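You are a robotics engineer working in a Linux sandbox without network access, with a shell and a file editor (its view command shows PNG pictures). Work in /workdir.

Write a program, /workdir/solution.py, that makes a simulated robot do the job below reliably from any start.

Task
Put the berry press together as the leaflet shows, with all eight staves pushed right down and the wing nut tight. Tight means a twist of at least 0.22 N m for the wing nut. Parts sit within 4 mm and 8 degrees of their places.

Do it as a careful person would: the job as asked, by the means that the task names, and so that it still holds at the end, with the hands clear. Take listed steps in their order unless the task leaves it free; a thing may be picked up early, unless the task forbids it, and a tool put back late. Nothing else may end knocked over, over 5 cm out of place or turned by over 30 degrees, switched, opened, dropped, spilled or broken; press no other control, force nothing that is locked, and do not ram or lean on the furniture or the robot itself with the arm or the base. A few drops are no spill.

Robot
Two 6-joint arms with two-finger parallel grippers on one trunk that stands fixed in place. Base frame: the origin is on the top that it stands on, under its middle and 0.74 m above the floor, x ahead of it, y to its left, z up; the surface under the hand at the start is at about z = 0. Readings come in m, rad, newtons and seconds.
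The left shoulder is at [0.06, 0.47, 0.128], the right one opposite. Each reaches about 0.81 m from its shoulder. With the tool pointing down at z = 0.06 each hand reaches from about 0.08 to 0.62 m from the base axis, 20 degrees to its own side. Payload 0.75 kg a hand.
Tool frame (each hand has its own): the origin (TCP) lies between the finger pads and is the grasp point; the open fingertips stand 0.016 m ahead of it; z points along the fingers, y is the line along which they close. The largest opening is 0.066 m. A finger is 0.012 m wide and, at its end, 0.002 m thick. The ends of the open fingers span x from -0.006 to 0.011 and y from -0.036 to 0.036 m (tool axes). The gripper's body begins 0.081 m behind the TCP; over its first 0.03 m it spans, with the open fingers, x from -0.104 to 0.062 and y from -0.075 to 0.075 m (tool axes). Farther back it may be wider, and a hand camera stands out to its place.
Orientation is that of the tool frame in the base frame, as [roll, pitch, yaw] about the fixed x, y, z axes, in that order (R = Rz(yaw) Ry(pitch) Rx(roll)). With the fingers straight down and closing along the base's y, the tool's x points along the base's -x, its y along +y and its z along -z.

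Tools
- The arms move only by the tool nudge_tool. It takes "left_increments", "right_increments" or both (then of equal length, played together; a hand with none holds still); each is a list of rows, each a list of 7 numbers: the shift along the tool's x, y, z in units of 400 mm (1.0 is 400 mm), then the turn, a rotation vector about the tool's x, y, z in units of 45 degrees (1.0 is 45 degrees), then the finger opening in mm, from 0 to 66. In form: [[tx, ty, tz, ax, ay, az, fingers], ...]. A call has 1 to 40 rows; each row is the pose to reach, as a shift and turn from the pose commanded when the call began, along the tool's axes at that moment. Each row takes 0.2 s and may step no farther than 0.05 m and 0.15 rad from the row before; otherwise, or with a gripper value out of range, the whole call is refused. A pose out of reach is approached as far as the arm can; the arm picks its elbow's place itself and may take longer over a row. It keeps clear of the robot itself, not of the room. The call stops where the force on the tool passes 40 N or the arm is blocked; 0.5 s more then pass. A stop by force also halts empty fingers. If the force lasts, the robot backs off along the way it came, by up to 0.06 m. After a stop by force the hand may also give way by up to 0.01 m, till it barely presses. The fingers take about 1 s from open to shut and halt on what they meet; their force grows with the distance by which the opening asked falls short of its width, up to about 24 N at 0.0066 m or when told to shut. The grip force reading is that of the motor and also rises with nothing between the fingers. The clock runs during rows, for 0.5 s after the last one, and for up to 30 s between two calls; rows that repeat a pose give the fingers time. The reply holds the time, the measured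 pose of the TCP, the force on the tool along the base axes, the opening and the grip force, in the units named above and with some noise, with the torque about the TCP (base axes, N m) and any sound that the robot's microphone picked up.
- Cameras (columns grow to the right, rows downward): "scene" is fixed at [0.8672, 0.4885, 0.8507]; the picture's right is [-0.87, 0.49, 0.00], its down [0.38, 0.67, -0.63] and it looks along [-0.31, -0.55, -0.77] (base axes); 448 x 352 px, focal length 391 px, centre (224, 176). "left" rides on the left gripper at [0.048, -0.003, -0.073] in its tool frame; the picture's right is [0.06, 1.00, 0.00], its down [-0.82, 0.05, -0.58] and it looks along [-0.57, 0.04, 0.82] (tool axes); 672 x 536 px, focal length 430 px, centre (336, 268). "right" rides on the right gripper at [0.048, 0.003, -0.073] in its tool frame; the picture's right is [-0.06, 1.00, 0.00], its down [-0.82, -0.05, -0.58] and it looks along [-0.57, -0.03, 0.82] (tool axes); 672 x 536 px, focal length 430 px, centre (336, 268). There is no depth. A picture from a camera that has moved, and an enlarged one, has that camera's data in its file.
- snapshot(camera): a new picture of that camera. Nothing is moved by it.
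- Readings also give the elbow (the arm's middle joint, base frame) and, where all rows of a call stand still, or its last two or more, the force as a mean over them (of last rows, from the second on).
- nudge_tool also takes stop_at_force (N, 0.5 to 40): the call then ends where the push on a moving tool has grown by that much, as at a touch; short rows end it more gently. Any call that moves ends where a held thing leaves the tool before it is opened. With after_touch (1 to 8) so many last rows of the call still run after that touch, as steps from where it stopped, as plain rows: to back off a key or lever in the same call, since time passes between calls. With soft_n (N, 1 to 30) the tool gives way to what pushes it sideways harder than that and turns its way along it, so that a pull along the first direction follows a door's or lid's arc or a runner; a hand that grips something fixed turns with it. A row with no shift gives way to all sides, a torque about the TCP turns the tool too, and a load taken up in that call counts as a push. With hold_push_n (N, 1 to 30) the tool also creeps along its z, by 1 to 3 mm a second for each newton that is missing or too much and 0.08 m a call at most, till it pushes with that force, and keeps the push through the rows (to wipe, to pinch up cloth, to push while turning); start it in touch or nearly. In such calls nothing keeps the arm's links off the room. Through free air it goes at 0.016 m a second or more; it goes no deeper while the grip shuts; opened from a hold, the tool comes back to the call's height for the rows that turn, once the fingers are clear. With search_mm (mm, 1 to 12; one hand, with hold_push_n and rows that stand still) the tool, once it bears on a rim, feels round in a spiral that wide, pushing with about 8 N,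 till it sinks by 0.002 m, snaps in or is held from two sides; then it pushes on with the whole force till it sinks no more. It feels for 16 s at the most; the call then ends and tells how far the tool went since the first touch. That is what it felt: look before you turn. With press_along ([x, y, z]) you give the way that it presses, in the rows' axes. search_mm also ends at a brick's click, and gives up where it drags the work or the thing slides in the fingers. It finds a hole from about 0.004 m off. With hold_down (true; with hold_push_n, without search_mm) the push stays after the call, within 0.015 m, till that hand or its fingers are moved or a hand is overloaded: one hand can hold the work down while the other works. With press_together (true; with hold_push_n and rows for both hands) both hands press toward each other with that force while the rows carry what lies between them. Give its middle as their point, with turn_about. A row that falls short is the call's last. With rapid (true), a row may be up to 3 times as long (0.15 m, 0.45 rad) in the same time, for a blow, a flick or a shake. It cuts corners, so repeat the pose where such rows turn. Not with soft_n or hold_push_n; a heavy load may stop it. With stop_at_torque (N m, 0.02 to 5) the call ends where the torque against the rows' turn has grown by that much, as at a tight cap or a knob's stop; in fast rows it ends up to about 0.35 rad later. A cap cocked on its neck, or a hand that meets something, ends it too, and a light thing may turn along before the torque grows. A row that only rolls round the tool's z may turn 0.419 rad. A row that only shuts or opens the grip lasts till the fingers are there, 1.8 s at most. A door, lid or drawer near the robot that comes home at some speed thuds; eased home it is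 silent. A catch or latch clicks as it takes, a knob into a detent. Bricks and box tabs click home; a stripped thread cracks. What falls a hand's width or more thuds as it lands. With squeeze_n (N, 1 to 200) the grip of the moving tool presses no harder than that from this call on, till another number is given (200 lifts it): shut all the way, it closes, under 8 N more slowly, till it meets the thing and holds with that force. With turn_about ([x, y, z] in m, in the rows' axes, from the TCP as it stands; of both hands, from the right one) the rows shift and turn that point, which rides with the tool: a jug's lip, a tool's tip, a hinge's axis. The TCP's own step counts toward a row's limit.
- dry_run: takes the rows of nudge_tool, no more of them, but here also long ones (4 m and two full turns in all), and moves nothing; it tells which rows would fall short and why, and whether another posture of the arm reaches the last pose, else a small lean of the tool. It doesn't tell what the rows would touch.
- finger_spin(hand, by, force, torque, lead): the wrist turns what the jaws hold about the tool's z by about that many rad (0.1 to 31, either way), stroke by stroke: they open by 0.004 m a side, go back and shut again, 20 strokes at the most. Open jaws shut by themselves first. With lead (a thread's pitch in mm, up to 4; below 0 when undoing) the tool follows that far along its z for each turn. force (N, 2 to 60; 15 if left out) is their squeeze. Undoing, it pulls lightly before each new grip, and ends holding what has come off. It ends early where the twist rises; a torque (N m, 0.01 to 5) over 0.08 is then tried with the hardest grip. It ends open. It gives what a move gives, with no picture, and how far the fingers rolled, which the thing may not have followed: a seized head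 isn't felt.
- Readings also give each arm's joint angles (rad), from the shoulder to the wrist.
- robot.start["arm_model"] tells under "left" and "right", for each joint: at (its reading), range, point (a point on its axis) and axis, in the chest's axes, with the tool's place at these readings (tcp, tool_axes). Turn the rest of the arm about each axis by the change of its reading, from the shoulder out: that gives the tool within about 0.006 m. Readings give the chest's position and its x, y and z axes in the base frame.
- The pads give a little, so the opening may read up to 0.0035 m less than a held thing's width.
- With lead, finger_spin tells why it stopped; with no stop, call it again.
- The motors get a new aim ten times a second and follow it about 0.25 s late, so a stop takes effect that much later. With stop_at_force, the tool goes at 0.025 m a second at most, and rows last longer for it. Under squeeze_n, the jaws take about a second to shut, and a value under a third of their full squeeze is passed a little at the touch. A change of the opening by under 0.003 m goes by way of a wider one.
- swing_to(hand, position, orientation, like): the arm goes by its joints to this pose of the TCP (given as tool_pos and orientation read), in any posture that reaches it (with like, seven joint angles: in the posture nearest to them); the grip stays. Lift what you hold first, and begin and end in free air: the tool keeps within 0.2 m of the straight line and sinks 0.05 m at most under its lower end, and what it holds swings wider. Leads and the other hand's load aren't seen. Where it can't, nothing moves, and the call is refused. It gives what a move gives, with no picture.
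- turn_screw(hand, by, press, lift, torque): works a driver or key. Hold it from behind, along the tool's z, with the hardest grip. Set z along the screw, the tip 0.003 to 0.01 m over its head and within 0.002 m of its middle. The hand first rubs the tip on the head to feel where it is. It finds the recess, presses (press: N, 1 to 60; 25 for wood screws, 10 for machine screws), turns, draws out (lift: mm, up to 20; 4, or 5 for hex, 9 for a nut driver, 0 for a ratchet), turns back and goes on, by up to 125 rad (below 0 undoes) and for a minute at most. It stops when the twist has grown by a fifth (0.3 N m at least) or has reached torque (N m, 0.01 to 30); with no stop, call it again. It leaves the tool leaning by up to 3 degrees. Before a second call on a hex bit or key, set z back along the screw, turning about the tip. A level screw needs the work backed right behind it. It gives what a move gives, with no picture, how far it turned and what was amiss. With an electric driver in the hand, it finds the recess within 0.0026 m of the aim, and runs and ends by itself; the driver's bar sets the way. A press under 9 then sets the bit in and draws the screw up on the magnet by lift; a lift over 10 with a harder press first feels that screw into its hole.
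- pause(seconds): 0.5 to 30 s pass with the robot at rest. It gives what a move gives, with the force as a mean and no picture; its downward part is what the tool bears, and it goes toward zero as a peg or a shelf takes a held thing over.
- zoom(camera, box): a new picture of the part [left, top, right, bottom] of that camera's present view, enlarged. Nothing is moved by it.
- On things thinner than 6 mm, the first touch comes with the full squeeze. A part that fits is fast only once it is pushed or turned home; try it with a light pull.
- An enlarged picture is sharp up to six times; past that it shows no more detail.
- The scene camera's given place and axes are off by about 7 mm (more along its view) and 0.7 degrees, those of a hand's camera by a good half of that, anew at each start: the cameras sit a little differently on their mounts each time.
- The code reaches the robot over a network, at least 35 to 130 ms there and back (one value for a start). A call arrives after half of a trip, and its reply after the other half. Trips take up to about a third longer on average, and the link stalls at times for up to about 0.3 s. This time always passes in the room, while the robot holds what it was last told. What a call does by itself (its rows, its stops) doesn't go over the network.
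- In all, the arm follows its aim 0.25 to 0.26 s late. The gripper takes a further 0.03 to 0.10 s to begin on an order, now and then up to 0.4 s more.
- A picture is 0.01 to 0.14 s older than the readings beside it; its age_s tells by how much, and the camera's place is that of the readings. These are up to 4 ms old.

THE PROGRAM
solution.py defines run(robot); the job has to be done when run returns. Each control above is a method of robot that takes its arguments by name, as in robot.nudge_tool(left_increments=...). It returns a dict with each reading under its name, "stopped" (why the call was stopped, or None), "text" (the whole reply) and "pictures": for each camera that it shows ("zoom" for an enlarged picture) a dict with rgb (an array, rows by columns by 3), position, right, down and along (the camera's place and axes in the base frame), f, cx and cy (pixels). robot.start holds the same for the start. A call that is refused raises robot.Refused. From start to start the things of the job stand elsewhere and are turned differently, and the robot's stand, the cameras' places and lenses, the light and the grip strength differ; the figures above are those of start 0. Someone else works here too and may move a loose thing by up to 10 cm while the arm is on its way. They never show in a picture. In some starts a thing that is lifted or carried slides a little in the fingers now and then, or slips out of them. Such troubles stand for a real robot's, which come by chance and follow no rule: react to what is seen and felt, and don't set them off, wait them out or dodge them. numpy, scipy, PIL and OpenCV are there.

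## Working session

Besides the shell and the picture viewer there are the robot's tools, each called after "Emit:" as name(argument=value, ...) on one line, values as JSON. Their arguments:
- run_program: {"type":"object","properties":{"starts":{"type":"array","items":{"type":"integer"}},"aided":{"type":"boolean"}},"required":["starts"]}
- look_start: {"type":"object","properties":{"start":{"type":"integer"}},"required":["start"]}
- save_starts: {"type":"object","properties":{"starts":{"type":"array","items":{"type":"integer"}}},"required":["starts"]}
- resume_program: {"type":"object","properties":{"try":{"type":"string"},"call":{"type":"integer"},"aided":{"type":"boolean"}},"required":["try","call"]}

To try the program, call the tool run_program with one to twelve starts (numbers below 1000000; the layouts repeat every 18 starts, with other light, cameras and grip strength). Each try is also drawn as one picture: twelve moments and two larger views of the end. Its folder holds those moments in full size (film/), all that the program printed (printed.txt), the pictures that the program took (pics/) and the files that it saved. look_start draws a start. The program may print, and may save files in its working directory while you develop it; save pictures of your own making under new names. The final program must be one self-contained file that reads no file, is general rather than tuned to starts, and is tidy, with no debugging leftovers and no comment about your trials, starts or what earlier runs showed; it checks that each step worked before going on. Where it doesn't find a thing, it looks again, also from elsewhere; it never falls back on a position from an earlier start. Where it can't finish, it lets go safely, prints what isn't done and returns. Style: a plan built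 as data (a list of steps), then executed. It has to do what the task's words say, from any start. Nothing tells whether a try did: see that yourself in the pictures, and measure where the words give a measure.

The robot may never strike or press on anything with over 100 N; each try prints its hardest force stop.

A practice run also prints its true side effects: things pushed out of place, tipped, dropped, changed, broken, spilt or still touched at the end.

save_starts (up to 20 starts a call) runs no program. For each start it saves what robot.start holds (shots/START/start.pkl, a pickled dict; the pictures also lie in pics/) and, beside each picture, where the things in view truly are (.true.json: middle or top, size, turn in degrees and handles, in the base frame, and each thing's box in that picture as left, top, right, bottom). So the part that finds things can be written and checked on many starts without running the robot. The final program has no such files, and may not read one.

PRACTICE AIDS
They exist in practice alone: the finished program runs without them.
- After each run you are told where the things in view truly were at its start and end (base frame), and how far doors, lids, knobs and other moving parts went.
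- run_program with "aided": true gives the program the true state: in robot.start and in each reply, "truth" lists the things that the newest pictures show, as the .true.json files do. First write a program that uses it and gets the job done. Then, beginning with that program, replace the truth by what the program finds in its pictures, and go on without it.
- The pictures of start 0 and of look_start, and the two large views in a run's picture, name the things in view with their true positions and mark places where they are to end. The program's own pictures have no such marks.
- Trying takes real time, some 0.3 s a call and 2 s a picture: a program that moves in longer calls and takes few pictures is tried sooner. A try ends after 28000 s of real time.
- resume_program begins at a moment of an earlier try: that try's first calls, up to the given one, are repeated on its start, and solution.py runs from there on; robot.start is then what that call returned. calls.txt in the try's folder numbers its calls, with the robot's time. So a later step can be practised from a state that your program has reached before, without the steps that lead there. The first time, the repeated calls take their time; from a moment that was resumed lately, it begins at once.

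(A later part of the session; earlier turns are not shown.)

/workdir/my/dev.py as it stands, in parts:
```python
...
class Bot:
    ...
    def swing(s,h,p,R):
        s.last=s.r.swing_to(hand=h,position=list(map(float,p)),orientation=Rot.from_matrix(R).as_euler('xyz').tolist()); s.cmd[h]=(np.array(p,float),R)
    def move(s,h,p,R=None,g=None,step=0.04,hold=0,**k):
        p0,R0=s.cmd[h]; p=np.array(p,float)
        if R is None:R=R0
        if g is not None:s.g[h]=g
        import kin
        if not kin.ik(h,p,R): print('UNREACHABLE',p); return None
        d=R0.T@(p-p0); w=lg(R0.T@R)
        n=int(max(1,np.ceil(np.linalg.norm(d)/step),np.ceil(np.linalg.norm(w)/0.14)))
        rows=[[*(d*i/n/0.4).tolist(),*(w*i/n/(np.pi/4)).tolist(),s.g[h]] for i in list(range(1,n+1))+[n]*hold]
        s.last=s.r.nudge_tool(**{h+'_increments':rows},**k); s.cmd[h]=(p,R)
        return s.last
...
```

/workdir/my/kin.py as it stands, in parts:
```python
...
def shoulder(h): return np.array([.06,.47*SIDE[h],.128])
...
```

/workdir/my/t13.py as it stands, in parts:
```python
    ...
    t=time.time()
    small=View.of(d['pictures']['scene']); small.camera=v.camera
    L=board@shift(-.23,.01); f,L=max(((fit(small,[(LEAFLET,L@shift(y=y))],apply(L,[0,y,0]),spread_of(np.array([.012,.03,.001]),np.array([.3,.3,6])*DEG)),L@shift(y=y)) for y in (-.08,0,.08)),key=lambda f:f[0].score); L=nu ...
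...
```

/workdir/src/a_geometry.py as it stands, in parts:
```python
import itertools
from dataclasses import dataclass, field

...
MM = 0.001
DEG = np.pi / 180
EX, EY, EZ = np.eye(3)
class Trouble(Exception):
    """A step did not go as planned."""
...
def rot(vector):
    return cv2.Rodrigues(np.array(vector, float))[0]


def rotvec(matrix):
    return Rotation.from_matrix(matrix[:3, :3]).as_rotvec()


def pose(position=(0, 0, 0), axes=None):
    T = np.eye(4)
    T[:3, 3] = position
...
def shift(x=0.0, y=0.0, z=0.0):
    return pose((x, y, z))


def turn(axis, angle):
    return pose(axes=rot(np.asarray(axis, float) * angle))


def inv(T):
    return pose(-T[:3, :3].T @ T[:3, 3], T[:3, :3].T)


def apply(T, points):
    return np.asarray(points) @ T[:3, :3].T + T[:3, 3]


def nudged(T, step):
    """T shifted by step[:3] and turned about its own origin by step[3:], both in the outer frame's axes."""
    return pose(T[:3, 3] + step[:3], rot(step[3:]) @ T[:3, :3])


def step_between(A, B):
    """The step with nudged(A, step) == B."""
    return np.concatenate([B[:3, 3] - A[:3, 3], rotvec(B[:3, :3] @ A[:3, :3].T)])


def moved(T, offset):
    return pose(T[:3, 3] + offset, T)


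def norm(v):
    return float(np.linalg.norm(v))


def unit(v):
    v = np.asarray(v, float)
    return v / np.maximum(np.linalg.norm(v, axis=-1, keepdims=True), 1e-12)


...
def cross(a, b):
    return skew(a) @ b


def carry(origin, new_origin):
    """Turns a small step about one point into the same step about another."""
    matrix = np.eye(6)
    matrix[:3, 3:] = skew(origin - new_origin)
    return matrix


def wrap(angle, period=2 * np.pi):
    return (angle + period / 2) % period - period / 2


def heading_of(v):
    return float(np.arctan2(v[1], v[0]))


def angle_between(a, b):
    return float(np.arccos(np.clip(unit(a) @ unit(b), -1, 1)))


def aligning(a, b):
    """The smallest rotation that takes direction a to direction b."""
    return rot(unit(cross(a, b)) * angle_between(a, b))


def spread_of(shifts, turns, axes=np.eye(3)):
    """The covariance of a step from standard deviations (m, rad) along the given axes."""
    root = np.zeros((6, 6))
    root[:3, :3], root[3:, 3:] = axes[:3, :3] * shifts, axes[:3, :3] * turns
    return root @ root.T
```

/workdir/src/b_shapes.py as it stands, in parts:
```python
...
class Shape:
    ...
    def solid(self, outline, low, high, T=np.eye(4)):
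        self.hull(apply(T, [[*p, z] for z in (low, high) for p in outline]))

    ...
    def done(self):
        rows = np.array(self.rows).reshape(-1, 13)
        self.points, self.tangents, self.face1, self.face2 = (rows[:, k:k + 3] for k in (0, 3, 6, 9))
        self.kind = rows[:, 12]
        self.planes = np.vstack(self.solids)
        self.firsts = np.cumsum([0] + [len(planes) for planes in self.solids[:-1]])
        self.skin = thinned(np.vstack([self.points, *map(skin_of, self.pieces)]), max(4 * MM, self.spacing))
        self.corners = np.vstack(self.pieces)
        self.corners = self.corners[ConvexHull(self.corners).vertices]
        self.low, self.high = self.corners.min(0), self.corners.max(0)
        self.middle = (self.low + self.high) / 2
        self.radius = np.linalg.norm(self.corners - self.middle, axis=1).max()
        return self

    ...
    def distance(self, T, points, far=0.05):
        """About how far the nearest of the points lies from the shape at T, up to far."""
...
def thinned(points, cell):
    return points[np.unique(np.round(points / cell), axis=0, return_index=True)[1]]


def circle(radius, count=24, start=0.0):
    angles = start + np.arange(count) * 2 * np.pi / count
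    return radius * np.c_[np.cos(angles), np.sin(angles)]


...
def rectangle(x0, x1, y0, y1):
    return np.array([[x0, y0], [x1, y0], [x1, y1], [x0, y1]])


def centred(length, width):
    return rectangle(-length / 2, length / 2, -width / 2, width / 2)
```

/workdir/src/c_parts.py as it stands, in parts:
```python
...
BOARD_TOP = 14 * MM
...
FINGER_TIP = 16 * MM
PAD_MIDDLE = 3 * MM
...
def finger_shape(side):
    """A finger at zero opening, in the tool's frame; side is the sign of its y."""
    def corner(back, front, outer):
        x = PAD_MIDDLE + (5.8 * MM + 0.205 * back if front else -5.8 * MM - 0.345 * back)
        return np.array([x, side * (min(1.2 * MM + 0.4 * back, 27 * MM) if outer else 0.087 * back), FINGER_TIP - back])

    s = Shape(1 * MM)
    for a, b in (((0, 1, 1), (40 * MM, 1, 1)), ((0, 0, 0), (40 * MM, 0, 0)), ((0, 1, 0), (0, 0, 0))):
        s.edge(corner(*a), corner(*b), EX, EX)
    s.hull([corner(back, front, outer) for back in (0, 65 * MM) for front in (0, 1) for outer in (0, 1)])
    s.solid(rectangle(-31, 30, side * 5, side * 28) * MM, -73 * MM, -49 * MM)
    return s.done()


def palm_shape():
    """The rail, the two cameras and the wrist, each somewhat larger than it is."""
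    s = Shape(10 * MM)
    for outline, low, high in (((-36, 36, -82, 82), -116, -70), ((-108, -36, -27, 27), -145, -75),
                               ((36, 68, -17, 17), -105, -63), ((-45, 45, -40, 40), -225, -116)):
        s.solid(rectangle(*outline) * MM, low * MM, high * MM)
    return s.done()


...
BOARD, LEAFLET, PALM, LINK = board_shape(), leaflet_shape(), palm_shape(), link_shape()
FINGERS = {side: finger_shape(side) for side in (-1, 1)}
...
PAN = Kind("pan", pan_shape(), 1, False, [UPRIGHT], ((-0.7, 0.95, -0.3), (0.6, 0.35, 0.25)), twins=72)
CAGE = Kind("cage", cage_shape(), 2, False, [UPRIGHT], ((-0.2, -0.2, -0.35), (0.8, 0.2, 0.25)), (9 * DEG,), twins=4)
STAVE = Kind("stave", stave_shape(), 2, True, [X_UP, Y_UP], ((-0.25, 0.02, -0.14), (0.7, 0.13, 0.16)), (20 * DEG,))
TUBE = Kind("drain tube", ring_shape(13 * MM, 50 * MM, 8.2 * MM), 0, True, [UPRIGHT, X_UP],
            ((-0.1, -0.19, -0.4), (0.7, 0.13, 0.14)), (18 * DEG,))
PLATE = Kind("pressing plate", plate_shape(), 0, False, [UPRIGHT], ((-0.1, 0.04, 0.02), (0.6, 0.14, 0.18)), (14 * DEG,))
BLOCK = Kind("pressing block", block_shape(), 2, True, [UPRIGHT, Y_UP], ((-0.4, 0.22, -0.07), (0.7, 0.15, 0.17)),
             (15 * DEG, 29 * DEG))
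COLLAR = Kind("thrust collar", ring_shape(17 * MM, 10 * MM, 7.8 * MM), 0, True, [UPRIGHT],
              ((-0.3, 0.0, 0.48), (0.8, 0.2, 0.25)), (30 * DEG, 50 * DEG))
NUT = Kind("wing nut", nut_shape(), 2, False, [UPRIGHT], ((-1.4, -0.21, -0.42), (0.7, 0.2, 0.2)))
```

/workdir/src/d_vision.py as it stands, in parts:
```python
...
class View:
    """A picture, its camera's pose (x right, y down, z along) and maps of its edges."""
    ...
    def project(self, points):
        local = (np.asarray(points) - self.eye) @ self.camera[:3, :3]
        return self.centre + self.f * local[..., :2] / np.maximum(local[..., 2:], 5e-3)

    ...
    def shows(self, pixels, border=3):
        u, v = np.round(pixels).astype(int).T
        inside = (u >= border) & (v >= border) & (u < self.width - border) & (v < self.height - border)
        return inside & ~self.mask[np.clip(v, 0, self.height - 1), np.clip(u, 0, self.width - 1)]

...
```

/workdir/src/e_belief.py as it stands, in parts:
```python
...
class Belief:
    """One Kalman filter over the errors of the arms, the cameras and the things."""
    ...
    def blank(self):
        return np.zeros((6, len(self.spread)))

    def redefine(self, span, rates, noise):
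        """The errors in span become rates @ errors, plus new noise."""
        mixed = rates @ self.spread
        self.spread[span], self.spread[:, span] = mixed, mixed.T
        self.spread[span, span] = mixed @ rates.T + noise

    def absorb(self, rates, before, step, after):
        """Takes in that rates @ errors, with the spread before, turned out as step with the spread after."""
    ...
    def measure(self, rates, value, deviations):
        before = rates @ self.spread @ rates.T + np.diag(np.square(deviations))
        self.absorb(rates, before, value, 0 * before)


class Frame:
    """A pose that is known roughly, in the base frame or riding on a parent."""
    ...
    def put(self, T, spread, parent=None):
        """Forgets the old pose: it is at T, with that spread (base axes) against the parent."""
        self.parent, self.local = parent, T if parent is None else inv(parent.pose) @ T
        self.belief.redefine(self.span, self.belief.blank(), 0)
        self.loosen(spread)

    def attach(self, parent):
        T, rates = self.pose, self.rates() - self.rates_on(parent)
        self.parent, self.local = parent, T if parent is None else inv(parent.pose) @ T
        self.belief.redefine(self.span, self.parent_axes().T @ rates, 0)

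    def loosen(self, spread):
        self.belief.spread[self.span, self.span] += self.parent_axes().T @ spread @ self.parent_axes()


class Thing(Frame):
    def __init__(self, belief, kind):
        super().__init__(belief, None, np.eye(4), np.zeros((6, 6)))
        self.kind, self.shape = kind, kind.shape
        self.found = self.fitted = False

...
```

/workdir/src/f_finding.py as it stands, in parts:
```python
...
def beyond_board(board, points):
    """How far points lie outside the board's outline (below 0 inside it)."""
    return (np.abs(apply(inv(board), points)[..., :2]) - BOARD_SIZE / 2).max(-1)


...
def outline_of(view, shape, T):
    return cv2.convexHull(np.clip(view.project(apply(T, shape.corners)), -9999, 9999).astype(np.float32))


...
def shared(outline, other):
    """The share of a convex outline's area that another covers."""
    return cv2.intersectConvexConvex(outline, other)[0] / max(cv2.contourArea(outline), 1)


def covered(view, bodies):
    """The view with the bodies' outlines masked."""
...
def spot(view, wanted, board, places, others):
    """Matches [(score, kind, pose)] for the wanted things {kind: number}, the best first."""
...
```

```bash
cd /workdir; python3 - <<'EOF'
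p='src/b_shapes.py'; s=open(p).read()
s=s.replace('''        self.skin = thinned(np.vstack([self.points, *map(skin_of, self.pieces)]), max(4 * MM, self.spacing))
        self.corners = np.vstack(self.pieces)
        self.corners = self.corners[ConvexHull(self.corners).vertices]
''','''        self.corners = np.vstack(self.pieces)
        self.corners = self.corners[ConvexHull(self.corners).vertices]
        skin = thinned(np.vstack([self.points, *map(skin_of, self.pieces)]), max(4 * MM, self.spacing))
        self.skin = np.vstack([self.corners, skin])
''')
open(p,'w').write(s)
p='src/c_parts.py'; s=open(p).read()
s=s.replace("((36, 68, -17, 17), -105, -63)","((36, 62, -17, 17), -111, -70)")
open(p,'w').write(s)
p='src/a_geometry.py'; s=open(p).read()
s=s.replace('''def rotvec(matrix):
    return Rotation.from_matrix(matrix[:3, :3]).as_rotvec()
''','''def rotvec(matrix):
    if np.trace(matrix[:3, :3]) < 0:
        return Rotation.from_matrix(matrix[:3, :3]).as_rotvec()
    sine = np.array([matrix[2, 1] - matrix[1, 2], matrix[0, 2] - matrix[2, 0], matrix[1, 0] - matrix[0, 1]]) / 2
    return sine / np.sinc(np.arctan2(norm(sine), (np.trace(matrix[:3, :3]) - 1) / 2) / np.pi)
''')
open(p,'w').write(s)
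EOF
cat > src/g_arm.py <<'EOF'


# ---------------------------------------------------------------- the arms

UPPER_ARM, FOREARM, HAND = np.hypot(0.06, 0.3), 0.3, 0.1997
ELBOW_BEND = np.arctan2(0.06, 0.3)
JOINT_LOW = np.array([-2.9, -1.7, ELBOW_BEND + 0.3, -2.9, 0.2, -2.98])
JOINT_HIGH = np.array([2.9, 1.19, 2.9, 2.9, 2.12, 2.98])
SLIDING_LAG = np.array([3, 10, 8, 3, 4, 3]) * 1e-3
STIFFNESS = np.array([80, 80, 80, 10, 10, 10.0])
WOBBLE = spread_of(0.5 * MM, 0.15 * DEG)
WIDE_OPEN = 66 * MM
DOWN = np.diag([-1.0, 1.0, -1.0])


def linkage(shoulder, q):
    """The poses of the upper arm, the forearm and the tool, and the tool's Jacobian."""
    side = np.sign(shoulder[1])
    base = rot(-side * q[0] * EZ)
    upper = pose(shoulder, base @ rot((q[1] + ELBOW_BEND) * EY))
    fore = pose(shoulder + UPPER_ARM * upper[:3, 2], base @ rot((q[1] + q[2]) * EY))
    rolled = fore[:3, :3] @ rot(-side * q[3] * EZ)
    axes = rolled @ rot(q[4] * EY) @ rot(-side * q[5] * EZ)
    wrist = fore[:3, 3] + FOREARM * fore[:3, 2]
    tool = pose(wrist + HAND * axes[:, 2], axes)
    hinges = np.array([-side * EZ, base[:, 1], base[:, 1], -side * fore[:3, 2], rolled[:, 1], -side * axes[:, 2]])
    levers = tool[:3, 3] - [shoulder, shoulder, fore[:3, 3], wrist, wrist, wrist]
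    return upper, fore, tool, np.vstack([np.cross(hinges, levers).T, hinges.T])


def solve_joints(shoulder, T):
    """The joint angles, elbow up and wrist bent down, that put the tool at T; None if it is too far."""
    side = np.sign(shoulder[1])
    wrist = T[:3, 3] - HAND * T[:3, 2] - shoulder
    cosine = (wrist @ wrist - UPPER_ARM ** 2 - FOREARM ** 2) / (2 * UPPER_ARM * FOREARM)
    if abs(cosine) > 1:
        return None
    bend, heading = np.arccos(cosine), heading_of(wrist)
    lean = np.arctan2(norm(wrist[:2]), wrist[2]) - np.arctan2(FOREARM * np.sin(bend), UPPER_ARM + FOREARM * cosine)
    rest = rot(-(lean + bend) * EY) @ rot(-heading * EZ) @ T[:3, :3]
    return np.array([-side * heading, lean - ELBOW_BEND, bend + ELBOW_BEND, -side * np.arctan2(rest[1, 2], rest[0, 2]),
                     np.arccos(np.clip(rest[2, 2], -1, 1)), -side * np.arctan2(rest[2, 1], -rest[2, 0])])


def burden(q):
    """How much of its own weight the arm bears at the shoulder and at the elbow, each up to 1."""
    return np.array([(np.sin(q[1] + ELBOW_BEND) + np.sin(q[1] + q[2])) / 2, np.sin(q[1] + q[2])])


def hand_bodies(T, opening):
    return [(FINGERS[side], T @ shift(y=side * opening / 2)) for side in (-1, 1)] + [(PALM, T)]


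class Arm:
    """An arm with soft, sticky joints whose true pose is somewhat off its readings.

    Its errors in the belief: six joint offsets, a shift of its base, two sags, and a wobble that fades as it moves.
    """

    def __init__(self, robot, belief, name):
        self.robot, self.belief, self.name = robot, belief, name
        self.side = 1 if name == "left" else -1
        self.shoulder = np.array([0.06, 0.47 * self.side, 0.128])
        lasting = np.r_[np.array([1.3, 1.1, 1.3, 3, 2.6, 4]) * DEG, [3 * MM] * 3, [0.5 * DEG] * 2]
        self.errors, self.span = np.zeros(17), belief.add(self, np.diag(np.r_[lasting ** 2, np.diag(WOBBLE)]))
        self.q = np.delete(robot.start[f"{name}_joint angles"], 2)
        self.read(robot.start)
        self.goal, self.command, self.in_step = self.q.copy(), self.q.copy(), False
        self.way, self.trim = np.ones(6, int), np.zeros((2, 6))
        self.opening, self.held, self.hold = self.width, None, None
        self.mount = inv(self.as_read(self.q)) @ View.of(robot.start["pictures"][name]).camera
        self.camera = Frame(belief, self, self.mount, spread_of(3.5 * MM, 0.45 * DEG))

    # ---- where it is

    def correct(self, change):
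        self.errors += change

    def offsets(self, q):
        return self.errors[:6] + np.r_[0, self.errors[9:11] * burden(q), 0, 0, 0]

    def as_read(self, q):
        return linkage(self.shoulder, q)[2]

    def pose_at(self, q):
        return nudged(moved(self.as_read(q + self.offsets(q)), self.errors[6:9]), self.errors[11:])

    @property
    def pose(self):
        return self.pose_at(self.q)

    @property
    def position(self):
        return self.pose[:3, 3]

    def rates(self):
        jacobian = linkage(self.shoulder, self.q + self.offsets(self.q))[3]
        rates = self.belief.blank()
        rates[:, self.span] = np.c_[jacobian, np.eye(6, 3), jacobian[:, 1:3] * burden(self.q), np.eye(6)]
        return rates

    def joints_for(self, T, margin=0.0):
        """The readings at which the tool truly is at T, or None if it cannot get there."""
        q = solve_joints(self.shoulder, moved(nudged(T, -self.errors[11:]), -self.errors[6:9]))
        if q is None:
            return None
        q = q - self.offsets(q)
        q[5] = wrap(q[5])
        return q if np.all((q > JOINT_LOW + margin) & (q < JOINT_HIGH - margin / 4)) else None

    def must_reach(self, T):
        q = self.joints_for(T)
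        if q is None:
            raise Trouble(f"the {self.name} arm cannot reach {T[:3, 3].round(3)}")
        return q

    def bodies(self, q=None, opening=None):
        q, opening = self.q if q is None else q, self.width if opening is None else opening
        upper, fore = linkage(self.shoulder, q + self.offsets(q))[:2]
        return hand_bodies(self.pose_at(q), opening) + [(LINK, upper), (LINK, fore)]

    def read(self, reply):
        self.width = reply[f"{self.name}_gripper_width"]
        self.wrench = np.r_[reply[f"{self.name}_contact_force"], reply[f"{self.name}_wrist_torque"]]
        axes = Rotation.from_euler("xyz", reply[f"{self.name}_orientation"]).as_matrix()
        self.read_pose(pose(reply[f"{self.name}_tool_pos"], axes), np.delete(reply[f"{self.name}_joint angles"], 2))

    def read_pose(self, T, q):
        _, _, tool, jacobian = linkage(self.shoulder, q)
        weighted = jacobian.T * np.repeat([1, 0.05], 3)
        q = q + np.linalg.solve(weighted @ jacobian + 1e-3 * np.eye(6), weighted @ step_between(tool, T))
        kept = np.exp(-norm(q - self.q) / 0.6 - 0.12 * min(1, norm(q - self.q) / 0.01))
        self.q = q
        self.errors[11:] *= kept
        span, rates = slice(self.span.stop - 6, self.span.stop), self.belief.blank()
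        rates[:, span] = kept * np.eye(6)
        self.belief.redefine(span, rates, (1 - kept ** 2) * WOBBLE)

    def snapshot(self):
        view = View.of(self.robot.snapshot(camera=self.name)["pictures"][self.name])
        self.read_pose(view.camera @ inv(self.mount), self.q)
        view.camera = self.camera.pose
        return view

    # ---- how it moves

    def aim(self, goal):
        """The command that leaves the joints at goal when they arrive the way they last went."""
        sag = np.r_[0, [0.024, 0.006] * burden(goal), 0, 0.002, 0]
        return goal - sag + SLIDING_LAG * (2 * self.way - 1) + self.trim[self.way, range(6)]

    def yielding(self, q, force):
        """How far the commands have to lead the joints for the tool to push with a force."""
        return linkage(self.shoulder, q)[3][:3].T @ force / STIFFNESS

    def send(self, commands, **options):
        """Plays joint commands as rows, in as few calls as it takes; returns the last reply."""
        commands = list(commands)
        while True:
            start, rows = self.as_read(self.command), []
            while commands and len(rows) < 40 and (not rows or norm(rows[-1][3:6]) < 3.6):
                step = step_between(self.as_read(self.command), self.as_read(commands[0]))
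                share = min(1, 0.047 / (norm(step[:3]) + 1e-9), 0.14 / (norm(step[3:]) + 1e-9))
                self.command = commands.pop(0) if share == 1 else self.command + (commands[0] - self.command) * min(share, 0.7)
                local = inv(start) @ self.as_read(self.command)
                rows.append([*(local[:3, 3] / 0.4).tolist(), *(rotvec(local) / (45 * DEG)).tolist(), round(self.opening / MM, 2)])
            reply = self.call("nudge_tool", **{f"{self.name}_increments": rows}, **options)
            if reply["stopped"] or options:
                self.lose_step()
            if reply["stopped"] and not options:
                raise Trouble(f"the {self.name} arm was stopped: {reply['stopped']}")
            if reply["stopped"] or not commands:
                return reply

    def call(self, control, **arguments):
        try:
            reply = getattr(self.robot, control)(**arguments)
        except self.robot.Refused as refusal:
            raise Trouble(f"{control} was refused: {refusal}") from refusal
        self.read(reply)
        return reply

    def lose_step(self):
        """After a call that chose its own end, the command is known only roughly."""
        self.goal, self.in_step = self.q.copy(), False
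        self.command = self.aim(self.goal)

    def regain_step(self):
        T = self.as_read(self.command)
        self.call("swing_to", hand=self.name, position=T[:3, 3].tolist(), like=np.insert(self.command, 2, 0).tolist(),
                  orientation=Rotation.from_matrix(T[:3, :3]).as_euler("xyz").tolist())
        self.in_step = True

    def follow(self, goals, free=True, force=None, **options):
        """Leads the joints through goals, one a row. A free run teaches how far they come to rest off their aim."""
        commands, run = [], np.zeros(6)
        for goal, ahead in zip(goals, [*goals[2:], goals[-1], goals[-1]]):
            way = np.where(np.abs(ahead - self.goal) > 1.5e-3, ahead > self.goal, self.way)
            way = np.where(np.abs(goal - self.goal) > 1e-3, goal > self.goal, way)
            run = run * (way == self.way) + np.abs(goal - self.goal)
            self.way, self.goal = way, goal
            commands.append(self.aim(goal))
        if force is not None:
            commands += [commands[-1] + self.yielding(self.goal, force) * share for share in (0.3, 0.6, 0.85, 1, 1)]
        reply = self.send(commands, **options)
        if free and force is None and self.in_step:
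            error = np.clip(self.goal - self.q, -0.03, 0.03) * (run > 0.008)
            self.trim += 0.3 * error
            self.trim[self.way, range(6)] += 0.45 * error
        return reply

    def sweep(self, start, end, pace=0.04):
        """Goals along a straight way of the joints, easing in and out."""
        poses = [self.as_read(q) for q in np.linspace(start, end, 5)]
        steps = np.abs([step_between(a, b) for a, b in itertools.pairwise(poses)])
        length = 4 * max(max(norm(s[:3]) / pace, norm(s[3:]) / 0.135) for s in steps)
        strides = np.r_[0.4, 0.75, np.ones(max(0, int(np.ceil(length - 2.3)))), 0.75, 0.4] if length > 0.5 else np.ones(1)
        return [start + (end - start) * share for share in np.cumsum(strides) / strides.sum()]

    def line(self, start, end, pace=8 * MM):
        """Goals along a straight way of the tool."""
        step = step_between(start, end)
        count = int(max(2, np.ceil(norm(step[:3]) / pace), np.ceil(norm(step[3:]) / 0.1)))
        return [self.must_reach(nudged(start, step * k / count)) for k in range(1, count + 1)]

    def onward(self, offset, pace=8 * MM):
        """Goals that carry on from the last one by an offset of the tool."""
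        start = self.pose_at(self.goal)
        return self.line(start, moved(start, offset), pace)

    def run_up(self, T, direction, length=12 * MM):
        """Goals that come to T along a direction, with every joint sliding, as it must to end where it is told."""
        goal = self.must_reach(T)
        before = self.joints_for(moved(T, -length * direction))
        if before is None:
            before = 2 * goal - self.must_reach(moved(T, length * direction))
        lead = goal - before
        lead = np.where(lead < -1e-3, -1, 1) * np.maximum(np.abs(lead), 0.013)
        return [goal - lead * share for share in (1, 1, 0.7, 0.45, 0.2, 0, 0)]

    def miss(self, T, point, direction):
        """How far a point (in the tool's frame) lies sideways of where it would with the tool at T."""
        return norm(cross(apply(T, point) - apply(self.pose, point), direction))

    def settle(self, T, direction, point, tolerance, tries=5):
        """Comes to T again and again until a point on the tool lies within a tolerance of its line."""
        for _ in range(tries):
            error = step_between(self.pose, T)
            if self.miss(T, point, direction) < tolerance and norm(error[:3]) < 3 * MM and norm(error[3:]) < 1.2 * DEG:
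                return
            goals = self.run_up(T, direction)
            self.follow(self.sweep(self.goal, goals[0], 0.015) + goals[1:])

    def relax(self):
        """Stops pushing: the command comes back to where the joints are."""
        self.goal = self.q.copy()
        calm = self.aim(self.goal) - SLIDING_LAG * (2 * self.way - 1)
        self.send(np.linspace(self.command, calm, 4)[1:])

    def set_opening(self, opening):
        self.opening = float(np.clip(opening, 0, WIDE_OPEN))
        self.send([self.command])
EOF
cat > src/h_world.py <<'EOF'


# ---------------------------------------------------------------- the table and what is on it

KIT = {PAN: 1, CAGE: 1, STAVE: 8, TUBE: 1, PLATE: 1, BLOCK: 2, COLLAR: 1, NUT: 1}
SURE_MATCH = {PAN: 0.4, CAGE: 0.45, STAVE: 0.6, TUBE: 0.56, PLATE: 0.5, BLOCK: 0.62, COLLAR: 0.65, NUT: 0.5}


class Obstacles:
    """Points on everything that a moving arm must keep off, and the board and table under them."""

    def __init__(self, bodies, board):
        self.points = np.vstack([apply(T, shape.skin) for shape, T in bodies])
        self.board = board

    def gap(self, bodies, far=0.03):
        centre = bodies[0][1][:3, 3]
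        near = self.points[np.abs(self.points - centre).max(1) < 0.26]
        return min(shape.distance(T, self.points if shape is LINK else near, far) for shape, T in bodies)

    def height(self, bodies):
        points = np.vstack([apply(T, shape.skin) for shape, T in bodies if shape is not LINK])
        points = points[points[:, 2] < points[:, 2].min() + BOARD_TOP]
        return min(points[:, 2].min(), np.maximum(beyond_board(self.board, points), points[:, 2] - BOARD_TOP).min())


class World:
    def __init__(self, robot):
        self.robot, self.belief = robot, Belief()
        self.arms = [Arm(robot, self.belief, name) for name in ("left", "right")]
        self.overview = View.of(robot.start["pictures"]["scene"])
        self.scene = Frame(self.belief, None, self.overview.camera,
                           spread_of(np.array([7, 7, 11]) * MM, 0.7 * DEG, self.overview.camera))
        self.board = Frame(self.belief, None, np.eye(4), np.zeros((6, 6)))
        self.leaflet = np.eye(4)
        self.things = [Thing(self.belief, kind) for kind, number in KIT.items() for _ in range(number)]

    def all(self, kind):
        return [thing for thing in self.things if thing.kind is kind]

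    def bodies(self, without=()):
        """Everything known but the board, less some things and arms."""
        bodies = [thing.body for thing in self.things if thing.found and thing not in without]
        return bodies + [b for arm in self.arms if arm not in without for b in arm.bodies()] + [(LEAFLET, self.leaflet)]

    def obstacles(self, *without):
        return Obstacles(self.bodies(without), self.board.pose)

    def level(self, points, inset=0.0):
        return BOARD_TOP * (beyond_board(self.board.pose, points) < -inset)

    # ---- pictures

    def zoom(self, point, size):
        """An enlarged picture from the scene camera of so large a neighbourhood of a point."""
        view = self.overview
        view.camera = self.scene.pose
        whole = np.array([view.width, view.height])
        box = np.round(whole * np.clip(size * view.f / norm(point - view.eye) / view.height, 1 / 6, 1))
        low = np.clip(np.round(view.project(point) - box / 2), 0, whole - box)
        return self.enlarged(low, low + box)

    def enlarged(self, low, high):
        reply = self.robot.zoom(camera="scene", box=[int(x) for x in (*low, *high)])
        view = View.of(reply["pictures"]["zoom"])
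        view.camera = self.scene.pose
        return view

    def mosaic(self, places, times=4):
        """One large picture of the places, made of enlarged ones."""
        small = self.overview
        small.camera = self.scene.pose
        size = np.array([small.width, small.height])
        rgb = cv2.resize(small.rgb, None, fx=times, fy=times, interpolation=cv2.INTER_CUBIC)
        mask = np.ones(rgb.shape[:2], bool)
        pixels = small.project([p + [*corner, z] for p in places for corner in centred(CELL, CELL) / 1.5 for z in (0, 0.05)])
        for tile in np.unique(pixels[small.shows(pixels)] * times // size, axis=0).astype(int):
            (u, v), (width, height) = tile * size, size
            picture = self.enlarged(tile * size // times, (tile + 1) * size // times).rgb
            rgb[v:v + height, u:u + width] = cv2.resize(picture, (int(width), int(height)))
            mask[v + 3:v + height - 3, u + 3:u + width - 3] = False
        return View(rgb, small.f * times, (small.centre + 0.5) * times - 0.5, self.scene.pose, mask)

    # ---- learning from pictures

    def doubt(self, camera, frame):
        """How the frame's pose, as the camera sees it, depends on the belief's errors."""
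        return frame.rates() - carry(camera.position, frame.position) @ camera.rates()

    def observe(self, view, camera, frame, bodies, others, slack=0.0, least=0.42):
        """Fits bodies that move with a frame to a view and learns from it; returns the match's score or 0."""
        view.camera = camera.pose
        rates, origin = self.doubt(camera, frame), frame.position
        ray = origin - view.eye
        across = 0.12 * MM + 0.25 * norm(ray) / view.f
        noise = spread_of(np.array([across, across, 0.005 * norm(ray)]), across / bodies[0][0].radius, aligning(EZ, ray))
        before = rates @ self.belief.spread @ rates.T + noise + slack
        match = fit(view, bodies, origin, before, others)
        if match.score < least or match.count < 30:
            return 0.0
        self.belief.absorb(rates, before, match.step, 0.997 * match.spread + 0.003 * before)
        return match.score

    def see(self, view, camera, thing, least=0.42):
        """Learns where a thing is; what is fitted into the cage moves with it."""
        group = [thing] + [other for other in self.things if other.parent is thing and thing.kind is CAGE]
        return self.observe(view, camera, thing, [t.body for t in group], self.bodies(group), least=least)

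    def in_sight(self, view, without=()):
        """The things that stand in a view, the nearest first."""
        things = [t for t in self.things if t.found and t not in without and t.parent not in self.arms
                  and (t.position - view.eye) @ view.camera[:3, 2] > 0.03 and view.shows(view.project([t.position]), 20)[0]]
        return sorted(things, key=lambda t: norm(t.position - view.eye))

    def look(self, arm, without=(), landmarks=2):
        """A picture from a hand, with that hand's pose set right by the things that show in it."""
        view = arm.snapshot()
        things = self.in_sight(view, without)
        if things:
            rates = self.doubt(arm.camera, things[0])[:3]
            if np.trace(rates @ self.belief.spread @ rates.T) > (7 * MM) ** 2:
                bodies = [t.body for t in things] + [(BOARD, self.board.pose)]
                self.observe(view, arm.camera, things[0], bodies, self.bodies(things), spread_of(1.5 * MM, 0.5 * DEG), 0.3)
        for thing in [t for t in things if not t.fitted or t.kind is CAGE][:landmarks]:
            self.see(view, arm.camera, thing, 0.55)
        view.camera = arm.camera.pose
        return view

    def see_fingers(self, view, arm):
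        return self.observe(view, arm.camera, arm, hand_bodies(arm.pose, arm.width)[:2], [], spread_of(0.4 * MM, 0.3 * DEG), 0.5)

    def ground(self, thing):
        """Learns from the fact that a loose thing rests on the board or the table."""
        T = thing.pose
        up = max((sign * T[:3, :3] @ rest[2, :3] for rest in thing.kind.rests for sign in (1, -1)), key=lambda v: v[2])
        if thing.kind.fold == 0 and abs(T[2, 2]) < 0.7:
            up = unit(EZ - T[2, 2] * T[:3, 2])
        edge = abs(beyond_board(self.board.pose, thing.position))
        tilt = rotvec(aligning(up, EZ))
        if norm(tilt) < (12 if edge > thing.shape.radius else 4) * DEG and edge > 12 * MM:
            drop = self.level(thing.position) + thing.kind.height(rot(tilt) @ T[:3, :3]) * (thing.kind is not PAN) - T[2, 3]
            self.belief.measure(thing.rates()[2:5], np.r_[drop, tilt[:2]], [0.3 * MM, 0.3 * DEG, 0.3 * DEG])
        elif thing.kind is not PAN:
            skin = apply(T, thing.shape.skin)
            self.belief.measure(thing.rates()[2:3], np.r_[(self.level(skin, 5 * MM) - skin[:, 2]).max()], [2.5 * MM])

    # ---- finding things

    def find_board(self):
        """Finds the board ahead of the robot and the leaflet behind it, in the scene camera's picture."""
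        view, hands = self.overview, [b for arm in self.arms for b in arm.bodies()]

        def best(shape, guesses, spread):
            view.camera = self.scene.pose
            fits = [(fit(view, [(shape, T)], T[:3, 3], spread, hands), T) for T in guesses]
            match, T = max(fits, key=lambda pair: pair[0].score * pair[0].count ** 0.3)
            if match.score < 0.3:
                raise Trouble("the board and the leaflet are not to be seen")
            T = nudged(T, match.step)
            return pose([*T[:2, 3], 0], turn(EZ, heading_of(T[:, 0])))

        guesses = [shift(x, y) for x in np.arange(0.42, 0.63, 0.04) for y in np.arange(-0.1, 0.11, 0.05)]
        board = best(BOARD, guesses, spread_of(np.array([20, 25, 10]) * MM, np.array([0.6, 0.6, 2.5]) * DEG))
        self.board.put(board, spread_of(np.array([30, 30, 0.1]) * MM, np.array([0.02, 0.02, 2]) * DEG))
        self.observe(view, self.scene, self.board, [(BOARD, board)], hands, least=0.3)
        guesses = [self.board.pose @ shift(-0.23, y) for y in np.arange(-0.16, 0.17, 0.08)]
        self.leaflet = best(LEAFLET, guesses, spread_of(np.array([15, 30, 1]) * MM, np.array([0.3, 0.3, 6]) * DEG))

    def cells(self, centre=None, within=0.0):
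        """The middles of the squares in which the table is searched."""
        board = self.board.pose
        places = apply(board, [[x, y, 0] for x in (np.arange(5) - 2.75) * CELL for y in (np.arange(10) - 4.5) * CELL])
        places[:, 2] = (BOARD_TOP + self.level(places, 0.03)) / 2
        if centre is not None:
            places = places[np.abs(places - centre)[:, :2].max(1) < within + CELL / 2]
        return list(places)

    def discover(self, view, camera, places, things, leniency=0.0):
        """Searches places in a view for those of the things that are not found yet."""
        for large in (True, False, False):
            missing = [t for t in things if not t.found and (t.kind.twins > 1) == large]
            if not missing:
                continue
            view.camera = camera.pose
            known = self.bodies()
            wanted = {kind: sum(t.kind is kind for t in missing) for kind in dict.fromkeys(t.kind for t in missing)}
            matches = spot(covered(view, known), wanted, self.board.pose, places, known)
            taken = [outline_of(view, *t.body) for t in self.in_sight(view) if t.kind.twins == 1]
            seen_from, count = view.camera, len(taken)
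            for score, kind, T in sorted(matches, key=lambda m: -m[0] - 3 * m[1].shape.radius):
                thing = next((t for t in missing if t.kind is kind and not t.found), None)
                view.camera = seen_from
                outline = outline_of(view, kind.shape, T)
                if thing and score > SURE_MATCH[kind] - leniency and all(shared(outline, other) < 0.45 for other in taken):
                    taken.append(outline)
                    thing.put(camera.pose @ inv(seen_from) @ T, spread_of(4 * MM, 4 * DEG), camera)
                    thing.attach(None)
                    thing.loosen(spread_of(np.array([0, 0, 0.01]) * norm(T[:3, 3] - view.eye), 0, aligning(EZ, T[:3, 3] - view.eye)))
                    thing.found = True
                    self.note(view, camera, thing)
            if len(taken) == count and not large:
                return

    def note(self, view, camera, thing):
        """Ties a newly found thing to the view that it was found in."""
        thing.loosen(spread_of(2 * MM, 1 * DEG))
        self.see(view, camera, thing, 0.3)
        self.ground(thing)
EOF
```

```text
(no output)
```

```bash
cd /workdir; python3 - <<'EOF'
p='src/c_parts.py'; s=open(p).read()
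s=s.replace("((-36, 36, -82, 82), -116, -70), ((-108, -36, -27, 27), -145, -75)","((-36, 36, -78, 78), -116, -80), ((-108, -36, -27, 27), -145, -78)")
s=s.replace("s.solid(rectangle(-31, 30, side * 5, side * 28) * MM, -73 * MM, -49 * MM)","s.solid(rectangle(-31, 30, side * 5, side * 28) * MM, -80 * MM, -49 * MM)")
open(p,'w').write(s)
p='src/h_world.py'; s=open(p).read()
i=s.index("                    thing.put(camera.pose @ inv(seen_from)")
s=s[:i]+'''                    self.note(view, camera, thing, camera.pose @ inv(seen_from) @ T)
            if len(taken) == count and not large:
                return

    def note(self, view, camera, thing, T):
        """Takes a thing as found at T in a view."""
        ray = T[:3, 3] - camera.position
        thing.put(T, spread_of(np.array([3 * MM, 3 * MM, 3 * MM + 0.01 * norm(ray)]), 4 * DEG, aligning(EZ, ray)), camera)
        thing.attach(None)
        thing.found = True
        self.see(view, camera, thing, 0.3)
        self.ground(thing)
'''
open(p,'w').write(s)
EOF
cat > src/i_grasps.py <<'EOF'


# ---------------------------------------------------------------- ways to take hold of things

STAND_OFF = 55 * MM
STEEPEST = 56 * DEG
TIP_HEIGHT = 1.8 * MM


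@dataclass
class Pinch:
    centre: np.ndarray        # where the pads meet the thing, in its frame
    across: np.ndarray        # the line along which they close
    width: float
    depth: float              # how far the fingertips go past the centre
    give: float               # how much higher they may stay, to keep off the table
    skews: tuple = (0,)       # turns against its faces that the squeeze will put right
    cost: float = 0.0
    pad: float = PAD_MIDDLE


def pinch(centre, across, width, depth, give, **more):
    return Pinch(np.array(centre, float) * MM, np.asarray(across, float), width * MM, depth * MM, give * MM, **more)


RADII = np.c_[circle(1), np.zeros(24)]
SKEWS = tuple(np.array([0, 14, -14, 28, -28]) * DEG)
PINCHES = {
    CAGE: [pinch(50.5 * u + 25 * EZ, u, 18.3, 3.5, 0) for u in RADII[::3] if abs(u[0]) < 0.9],
    STAVE: [pinch(z * EZ, across, width, 4, 4, skews=SKEWS[:3]) for z in (-20, 20) for across, width in ((EY, 28), (EX, 11))],
    TUBE: [pinch(z * EZ, u, 26, 5, 2) for z in (-21, 21) for u in RADII[:12]],
    PLATE: [pinch(10 * EZ, u, 32, 7, 2) for u in RADII[:12]],
    BLOCK: [pinch(x * EX, EY, 30, 5, 6, skews=SKEWS, cost=abs(x) / 30) for x in (0, -20, 20)]
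    + [pinch((x, y, 0), EZ, 16, 4, 0, skews=SKEWS, cost=0.3) for x in (-16, 16) for y in (-7, 7)],
    COLLAR: [pinch((0, 0, 0), u, 34, 5, 5) for u in RADII[:12]] + [pinch(12 * u, EZ, 10, 4, 0, cost=1) for u in RADII[::2]],
    NUT: [pinch((0, 0, 1), u, 26, 7, 3, cost=abs(u[0]), pad=1.5 * MM) for u in RADII[3:10]],
}
STAVE_ENDS = {end: pinch(end * 33 * EZ, EX, 11, 7, 0) for end in (-1, 1)}
SPINDLE = pinch(104 * EZ, EY, 11.8, 10, 0)
TOPPLES = {BLOCK: 45 * DEG, COLLAR: 45 * DEG, STAVE: 45 * DEG, PLATE: 25 * DEG, TUBE: 8 * DEG, NUT: 10 * DEG}


@dataclass
class Grasp:
    pinch: Pinch
    tool: np.ndarray          # the tool's pose in the thing's frame as the fingers shut
    held: np.ndarray          # the same once they have squared it
    opening: float
    cost: float = 0.0


def tool_at(spot, z, y):
    """The tool's pose in a thing's frame for a pinch, pointing along z and closing along y."""
    x = cross(y, z)
    return pose(spot.centre + z * (spot.depth - FINGER_TIP) - x * spot.pad, np.c_[x, y, z])


def slant(kind, held):
    """How far a tool that holds a thing like this leans when the thing is the right way up."""
    return float(np.arccos(np.clip(abs(held[2, 2]) if kind.flips else -held[2, 2], -1, 1)))


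def reachable_grasps(arm, thing):
    """Grasps from above that the arm can reach, the most natural first."""
    T, found = thing.pose, []
    up = T[2, :3]
    for spot in PINCHES[thing.kind]:
        if abs(spot.across @ up) > 0.6 or spot.centre @ up < -6 * MM:
            continue
        first = EY if abs(spot.across[2]) > 0.5 else EZ
        normal = unit(up - (up @ spot.across) * spot.across)
        for pitch, skewed, sign in itertools.product(np.arange(48) * 7.5 * DEG, spot.skews, (1, -1)):
            z = np.cos(pitch) * first + np.sin(pitch) * cross(spot.across, first)
            if -z @ up < np.cos(STEEPEST):
                continue
            held = tool_at(spot, z, sign * spot.across)
            tool = pose(spot.centre, rot(normal * skewed)) @ pose(-spot.centre) @ held
            q = arm.joints_for(T @ tool, 0.03)
            if q is not None:
                lean = angle_between(z, -up) + (slant(thing.kind, held) if thing.kind is not STAVE else 0)
                cost = (spot.cost + lean + 2.5 * abs(skewed) + 1.5 * abs(spot.across @ up) + 0.03 * norm(q - arm.q)
                        + 3 * max(0, ELBOW_BEND + 0.5 - q[2]) + 0.3 * abs(q[3]) + 2 * max(0, abs(q[5]) - 2.7))
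                opening = spot.width / np.cos(skewed) + 14 * MM * abs(np.tan(skewed)) + 18 * MM
                found.append(Grasp(spot, tool, held, opening, cost))
    return sorted(found, key=lambda grasp: grasp.cost)


def free_grasp(arm, thing, grasp, obstacles, room):
    """The grasp, raised off the table as far as it must be, or None if the hand has no room for it."""
    T = thing.pose @ grasp.tool
    lift = max(0, TIP_HEIGHT - obstacles.height(hand_bodies(T, grasp.opening) + hand_bodies(T, grasp.pinch.width)))
    T = moved(T, lift * EZ)
    if lift > grasp.pinch.give or obstacles.height(hand_bodies(T, grasp.opening)) < TIP_HEIGHT - 0.5 * MM:
        return None
    own = apply(thing.pose, thing.shape.skin)
    for back in (0, 0.4 * STAND_OFF, STAND_OFF):
        q = arm.joints_for(T @ shift(z=-back))
        if q is None or obstacles.gap(arm.bodies(q, grasp.opening)) < room + 0.1 * back:
            return None
        if min(shape.distance(at, own) for shape, at in arm.bodies(q, grasp.opening)[:3]) < 2 * MM:
            return None
    rise = thing.pose[2, :3] * lift
    return Grasp(grasp.pinch, moved(grasp.tool, rise), moved(grasp.held, rise), grasp.opening, grasp.cost)


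def free_grasps(world, arm, thing, suits=lambda grasp: True):
    """Suitable grasps with ample room round the hand, then those with little."""
    obstacles = world.obstacles(arm, thing)
    grasps = [grasp for grasp in reachable_grasps(arm, thing) if suits(grasp)]
    for room, narrower in ((7 * MM, 0), (2.5 * MM, 7 * MM)):
        for grasp in grasps:
            grasp.opening -= narrower
            free = free_grasp(arm, thing, grasp, obstacles, room)
            if free:
                yield free


def best_goal(arm, held, opening, goals, rises, obstacles, room):
    """Of the poses [(cost, pose)] for a held thing, the easiest at which the hand has room, at every rise above it."""
    options = []
    for cost, goal in goals:
        joints = []
        for rise in rises:
            joints.append(arm.joints_for(moved(goal @ held, rise * EZ), 0.06))
            if joints[-1] is None or abs(joints[-1][5] - joints[0][5]) > 1:
                break
        else:
            q = joints[0]
            options.append((cost + 0.05 * norm(q - arm.q) + 0.5 * abs(q[3]) + 2 * max(0, abs(q[5]) - 2.6)
                            + 3 * max(0, ELBOW_BEND + 0.6 - min(j[2] for j in joints)), goal, q))
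    for _, goal, q in sorted(options, key=lambda option: option[0])[:25]:
        bodies = arm.bodies(q, opening)
        if obstacles.gap(bodies) > room and obstacles.height(bodies) > 0.5 * MM:
            return goal
    return None
EOF
cat > src/j_handling.py <<'EOF'


# ---------------------------------------------------------------- moving things about

HOVER = 25 * MM
LIFTS = sorted(itertools.product((0, 0.12, 0.25, 0.42, 0.65), repeat=2), key=sum)


def raised(q, angle):
    return np.clip(q + angle * np.array([0, -1, 0, 0, 0.8, 0]), JOINT_LOW, JOINT_HIGH)


class Handling(World):
    """Carrying, picking, putting down and searching, with either arm."""

    def clearance(self, arm, q, obstacles):
        bodies = arm.bodies(q, max(arm.width, arm.opening))
        if arm.held:
            bodies.append((arm.held.shape, bodies[2][1] @ arm.held.local))
        return min(obstacles.gap(bodies), obstacles.height(bodies))

    def route(self, arm, goal):
        """Goals that lead the arm to other joint angles, over whatever is in between."""
        obstacles = self.obstacles(arm, arm.held)
        ends = [(self.clearance(arm, q, obstacles), arm.pose_at(q)) for q in (arm.q, goal)]

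        def is_free(q):
            away = [step_between(T, arm.pose_at(q)) for _, T in ends]
            need = min(gap - 2 * MM + 0.12 * (norm(s[:3]) + 0.1 * norm(s[3:])) for (gap, _), s in zip(ends, away))
            return self.clearance(arm, q, obstacles) >= min(need, 22 * MM)

        for first, last in LIFTS:
            corners = [arm.q, raised(arm.q, first), raised(goal, last), goal]
            legs = [(a, b) for a, b in itertools.pairwise(corners) if norm(a - b) > 1e-6]
            if all(is_free(q) for a, b in legs for q in arm.sweep(a, b, 0.02)):
                return [q for a, b in legs for q in arm.sweep(a, b, 0.03 if arm.held else 0.042)]
        raise Trouble(f"the {arm.name} arm finds no free way")

    def travel(self, arm, T, direction=-EZ):
        """Takes the tool to T by a free way, arriving along a direction."""
        if not arm.in_step:
            arm.regain_step()
        arrival = arm.run_up(T, direction)
        arm.follow(self.route(arm, arrival[0]) + arrival[1:])
        self.check_hold(arm)

    def rest(self, arm):
        """Folds the arm away at its own side of the table."""
        T = pose(arm.shoulder + [0.25, 0.03 * arm.side, 0.15], DOWN)
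        if norm(arm.position - T[:3, 3]) > 0.04:
            self.travel(arm, T)

    def make_way(self, arm):
        self.rest(next(other for other in self.arms if other is not arm))

    def withdraw(self, arm, *offsets):
        """Moves the tool off in a straight line, by the first of the offsets that is within reach."""
        for offset in offsets:
            if arm.joints_for(moved(arm.pose_at(arm.goal), offset)) is not None:
                goals = arm.onward(offset, 12 * MM)
                arm.follow(goals + goals[-1:], free=False)
                return
        arm.follow(arm.sweep(arm.goal, raised(arm.goal, 0.1), 0.015), free=False)

    # ---- looking for things

    def survey_poses(self, arm, place):
        """Poses from which the hand's camera looks down at a place, the steepest first."""
        heading = heading_of(place - arm.shoulder)
        for distance, pitch in itertools.product((0.3, 0.38), np.arange(-15, 36, 10) * DEG):
            axes = turn(EZ, heading) @ turn(EY, -pitch) @ pose(axes=DOWN)
            sight = arm.mount[:3, 3] + distance * np.array([-np.sin(17 * DEG), 0, np.cos(17 * DEG)])
            T = pose(place - axes[:3, :3] @ sight, axes)
            q = arm.joints_for(T, 0.1)
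            if q is not None and self.clearance(arm, q, self.obstacles(arm, arm.held)) > 25 * MM:
                yield T

    def inspect(self, arm, place, without=(), landmarks=3):
        """Brings the hand's camera over a place and takes a picture; None if it cannot get there."""
        T = next(self.survey_poses(arm, place), None)
        if T is None:
            return None
        self.travel(arm, T)
        return self.look(arm, without, landmarks)

    def nearest_arm(self, place):
        return min(self.arms, key=lambda arm: norm(arm.shoulder - place) + 9 * bool(arm.held))

    def search(self, things):
        """Looks for things that are not found, farther and farther afield and from more sides."""
        def missing():
            return [thing for thing in things if not thing.found]

        for thing in missing():
            if thing.seen:
                self.discover(self.zoom(thing.position, 0.3), self.scene, self.cells(thing.position, 0.11), [thing])
        if missing():
            for arm in self.arms:
                self.rest(arm)
            self.discover(self.mosaic(self.cells()), self.scene, self.cells(), missing())
        places = apply(self.board.pose, [[x, y, 0] for y in (0.27, -0.33, -0.02) for x in (-0.1, 0.08)])
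        for leniency, place in itertools.product((0, 0.1), [t.position for t in missing() if t.seen] + list(places)):
            if not missing():
                return
            arm = self.nearest_arm(place)
            self.make_way(arm)
            view = self.inspect(arm, place)
            if view:
                self.discover(view, arm.camera, self.cells(place, 0.2), missing(), leniency)
        if missing():
            raise Trouble(f"the {missing()[0].kind.name} is not to be found")

    def sight(self, arm, thing, shifted=2 * MM):
        """Makes sure with the hand's camera that a loose thing is where it was, and learns just where."""
        view = self.look(arm, [thing])
        thing.loosen(spread_of(np.array([shifted, shifted, 0.5 * MM]), np.array([1, 1, 3]) * DEG))
        if not self.see(view, arm.camera, thing, 0.5):
            thing.found = False
            self.discover(view, arm.camera, self.cells(thing.position, 0.11), [thing])
            raise Trouble(f"the {thing.kind.name} is not where it was")
        self.ground(thing)

    # ---- holding things

    def shut_on(self, arm, thing, spot):
        """Shuts the fingers on a thing, which comes to lie square and midway between them."""
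        T, opening = thing.pose, arm.opening
        arm.set_opening(0)
        if not -4.5 * MM < arm.width - spot.width < 2.5 * MM:
            width = arm.width
            arm.set_opening(opening)
            self.withdraw(arm, -STAND_OFF * arm.pose[:3, 2])
            thing.loosen(spread_of(np.array([4, 4, 1]) * MM, np.array([2, 2, 8]) * DEG))
            raise Trouble(f"the fingers missed the {thing.kind.name}, shutting to {width / MM:.0f} mm")
        tool, centre, across = arm.pose, apply(T, spot.centre), T[:3, :3] @ spot.across
        y = tool[:3, 1]
        squared = pose(centre - y * (y @ (centre - tool[:3, 3])), aligning(across * np.sign(across @ y), y)) @ pose(-centre)
        thing.put(squared @ T, spread_of(np.array([1.5, 0.6, 1.5]) * MM, np.array([1.5, 3, 1.5]) * DEG, tool), arm)
        arm.held, arm.hold = thing, spot

    def check_hold(self, arm):
        if arm.held and arm.width < arm.hold.width - 6 * MM:
            thing, arm.held = arm.held, None
            thing.attach(None)
            thing.found = False
            raise Trouble(f"the {thing.kind.name} slipped out of the fingers")

    def see_held(self, view, arm):
        """Learns how the held thing lies in the fingers, where it may have slid or swung."""
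        thing = arm.held
        for slide, swing in ((1 * MM, 2 * DEG), (5 * MM, 12 * DEG)):
            about = carry(apply(thing.pose, arm.hold.centre), thing.position)
            thing.loosen(about @ spread_of(slide * np.array([1, 0.2, 1]), swing * np.array([0.2, 1, 0.2]), arm.pose) @ about.T)
            if self.see(view, arm.camera, thing, 0.5 if slide < 2 * MM else 0.4):
                return
        raise Trouble(f"the {thing.kind.name} is not to be made out in the fingers")

    def let_go(self, arm, wider, parent=None):
        thing, arm.held = arm.held, None
        thing.attach(parent)
        arm.set_opening(arm.hold.width + wider)

    def pick(self, arm, thing, grasp):
        arm.opening = grasp.opening
        planned = thing.pose @ grasp.tool
        self.travel(arm, planned @ shift(z=-STAND_OFF), planned[:3, 2])
        self.sight(arm, thing)
        grasp = free_grasp(arm, thing, replace(grasp, pinch=replace(grasp.pinch, give=4 * MM)), self.obstacles(arm, thing), 1 * MM)
        if grasp is None or norm(step_between(thing.pose @ grasp.tool @ shift(z=-STAND_OFF), arm.pose)[:3]) > 25 * MM:
            raise Trouble(f"the {thing.kind.name} lies otherwise than it seemed")
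        T = thing.pose @ grasp.tool
        near = T @ shift(z=-0.45 * STAND_OFF)
        arm.follow(arm.line(arm.pose_at(arm.goal), near, 12 * MM) + arm.line(near, T, 6 * MM) + [arm.must_reach(T)])
        if norm(arm.position - T[:3, 3]) > 1.5 * MM:
            arm.follow(arm.line(T, T @ shift(z=-6 * MM)) + arm.line(T @ shift(z=-6 * MM), T, 2.5 * MM))
        self.shut_on(arm, thing, grasp.pinch)
        self.withdraw(arm, 45 * MM * EZ, 30 * MM * (EZ - T[:3, 2]))
        self.check_hold(arm)

    def put_down(self, arm, goal):
        """Sets the held thing on the table with the pose goal, which may be tilted so that it falls flat."""
        thing = arm.held
        self.travel(arm, moved(goal @ inv(thing.local), HOVER * EZ))
        self.see_held(self.look(arm), arm)
        T = goal @ inv(thing.local)
        obstacles, opening = self.obstacles(arm, thing), arm.hold.width + 14 * MM
        T = moved(T, -EZ * min(obstacles.height([(thing.shape, moved(goal, 0.03 * EZ))]) - 0.029,
                               obstacles.height(hand_bodies(moved(T, 0.03 * EZ), opening)) - 0.03))
        arm.follow(arm.line(arm.pose_at(arm.goal), T, 6 * MM) + [arm.must_reach(T)], free=False)
        self.check_hold(arm)
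        self.let_go(arm, 14 * MM)
        self.withdraw(arm, -STAND_OFF * T[:3, 2], STAND_OFF * EZ)
        up = max((sign * thing.pose[:3, :3] @ thing.kind.rests[0][2, :3] for sign in (1, -1)), key=lambda v: v[2])
        flat = aligning(up, EZ) @ thing.pose[:3, :3]
        fallen = angle_between(up, EZ) * thing.shape.radius / 3
        thing.put(pose([*thing.position[:2], self.level(thing.position) + thing.kind.height(flat)], flat),
                  spread_of(np.array([2 * MM + fallen, 2 * MM + fallen, 0.5 * MM]), np.array([1, 1, 5]) * DEG))
        self.sight(arm, thing)
EOF
python3 - <<'EOF'
p='/workdir/src/e_belief.py'; s=open(p).read()
s=s.replace("self.found = self.fitted = False","self.seen = self.found = self.fitted = False")
open(p,'w').write(s)
p='/workdir/src/h_world.py'; s=open(p).read()
s=s.replace("        thing.found = True\n","        thing.seen = thing.found = True\n")
open(p,'w').write(s)
p='/workdir/src/a_geometry.py'; s=open(p).read()
s=s.replace("from dataclasses import dataclass, field","from dataclasses import dataclass, replace")
open(p,'w').write(s)
EOF
```

```text
(no output)
```

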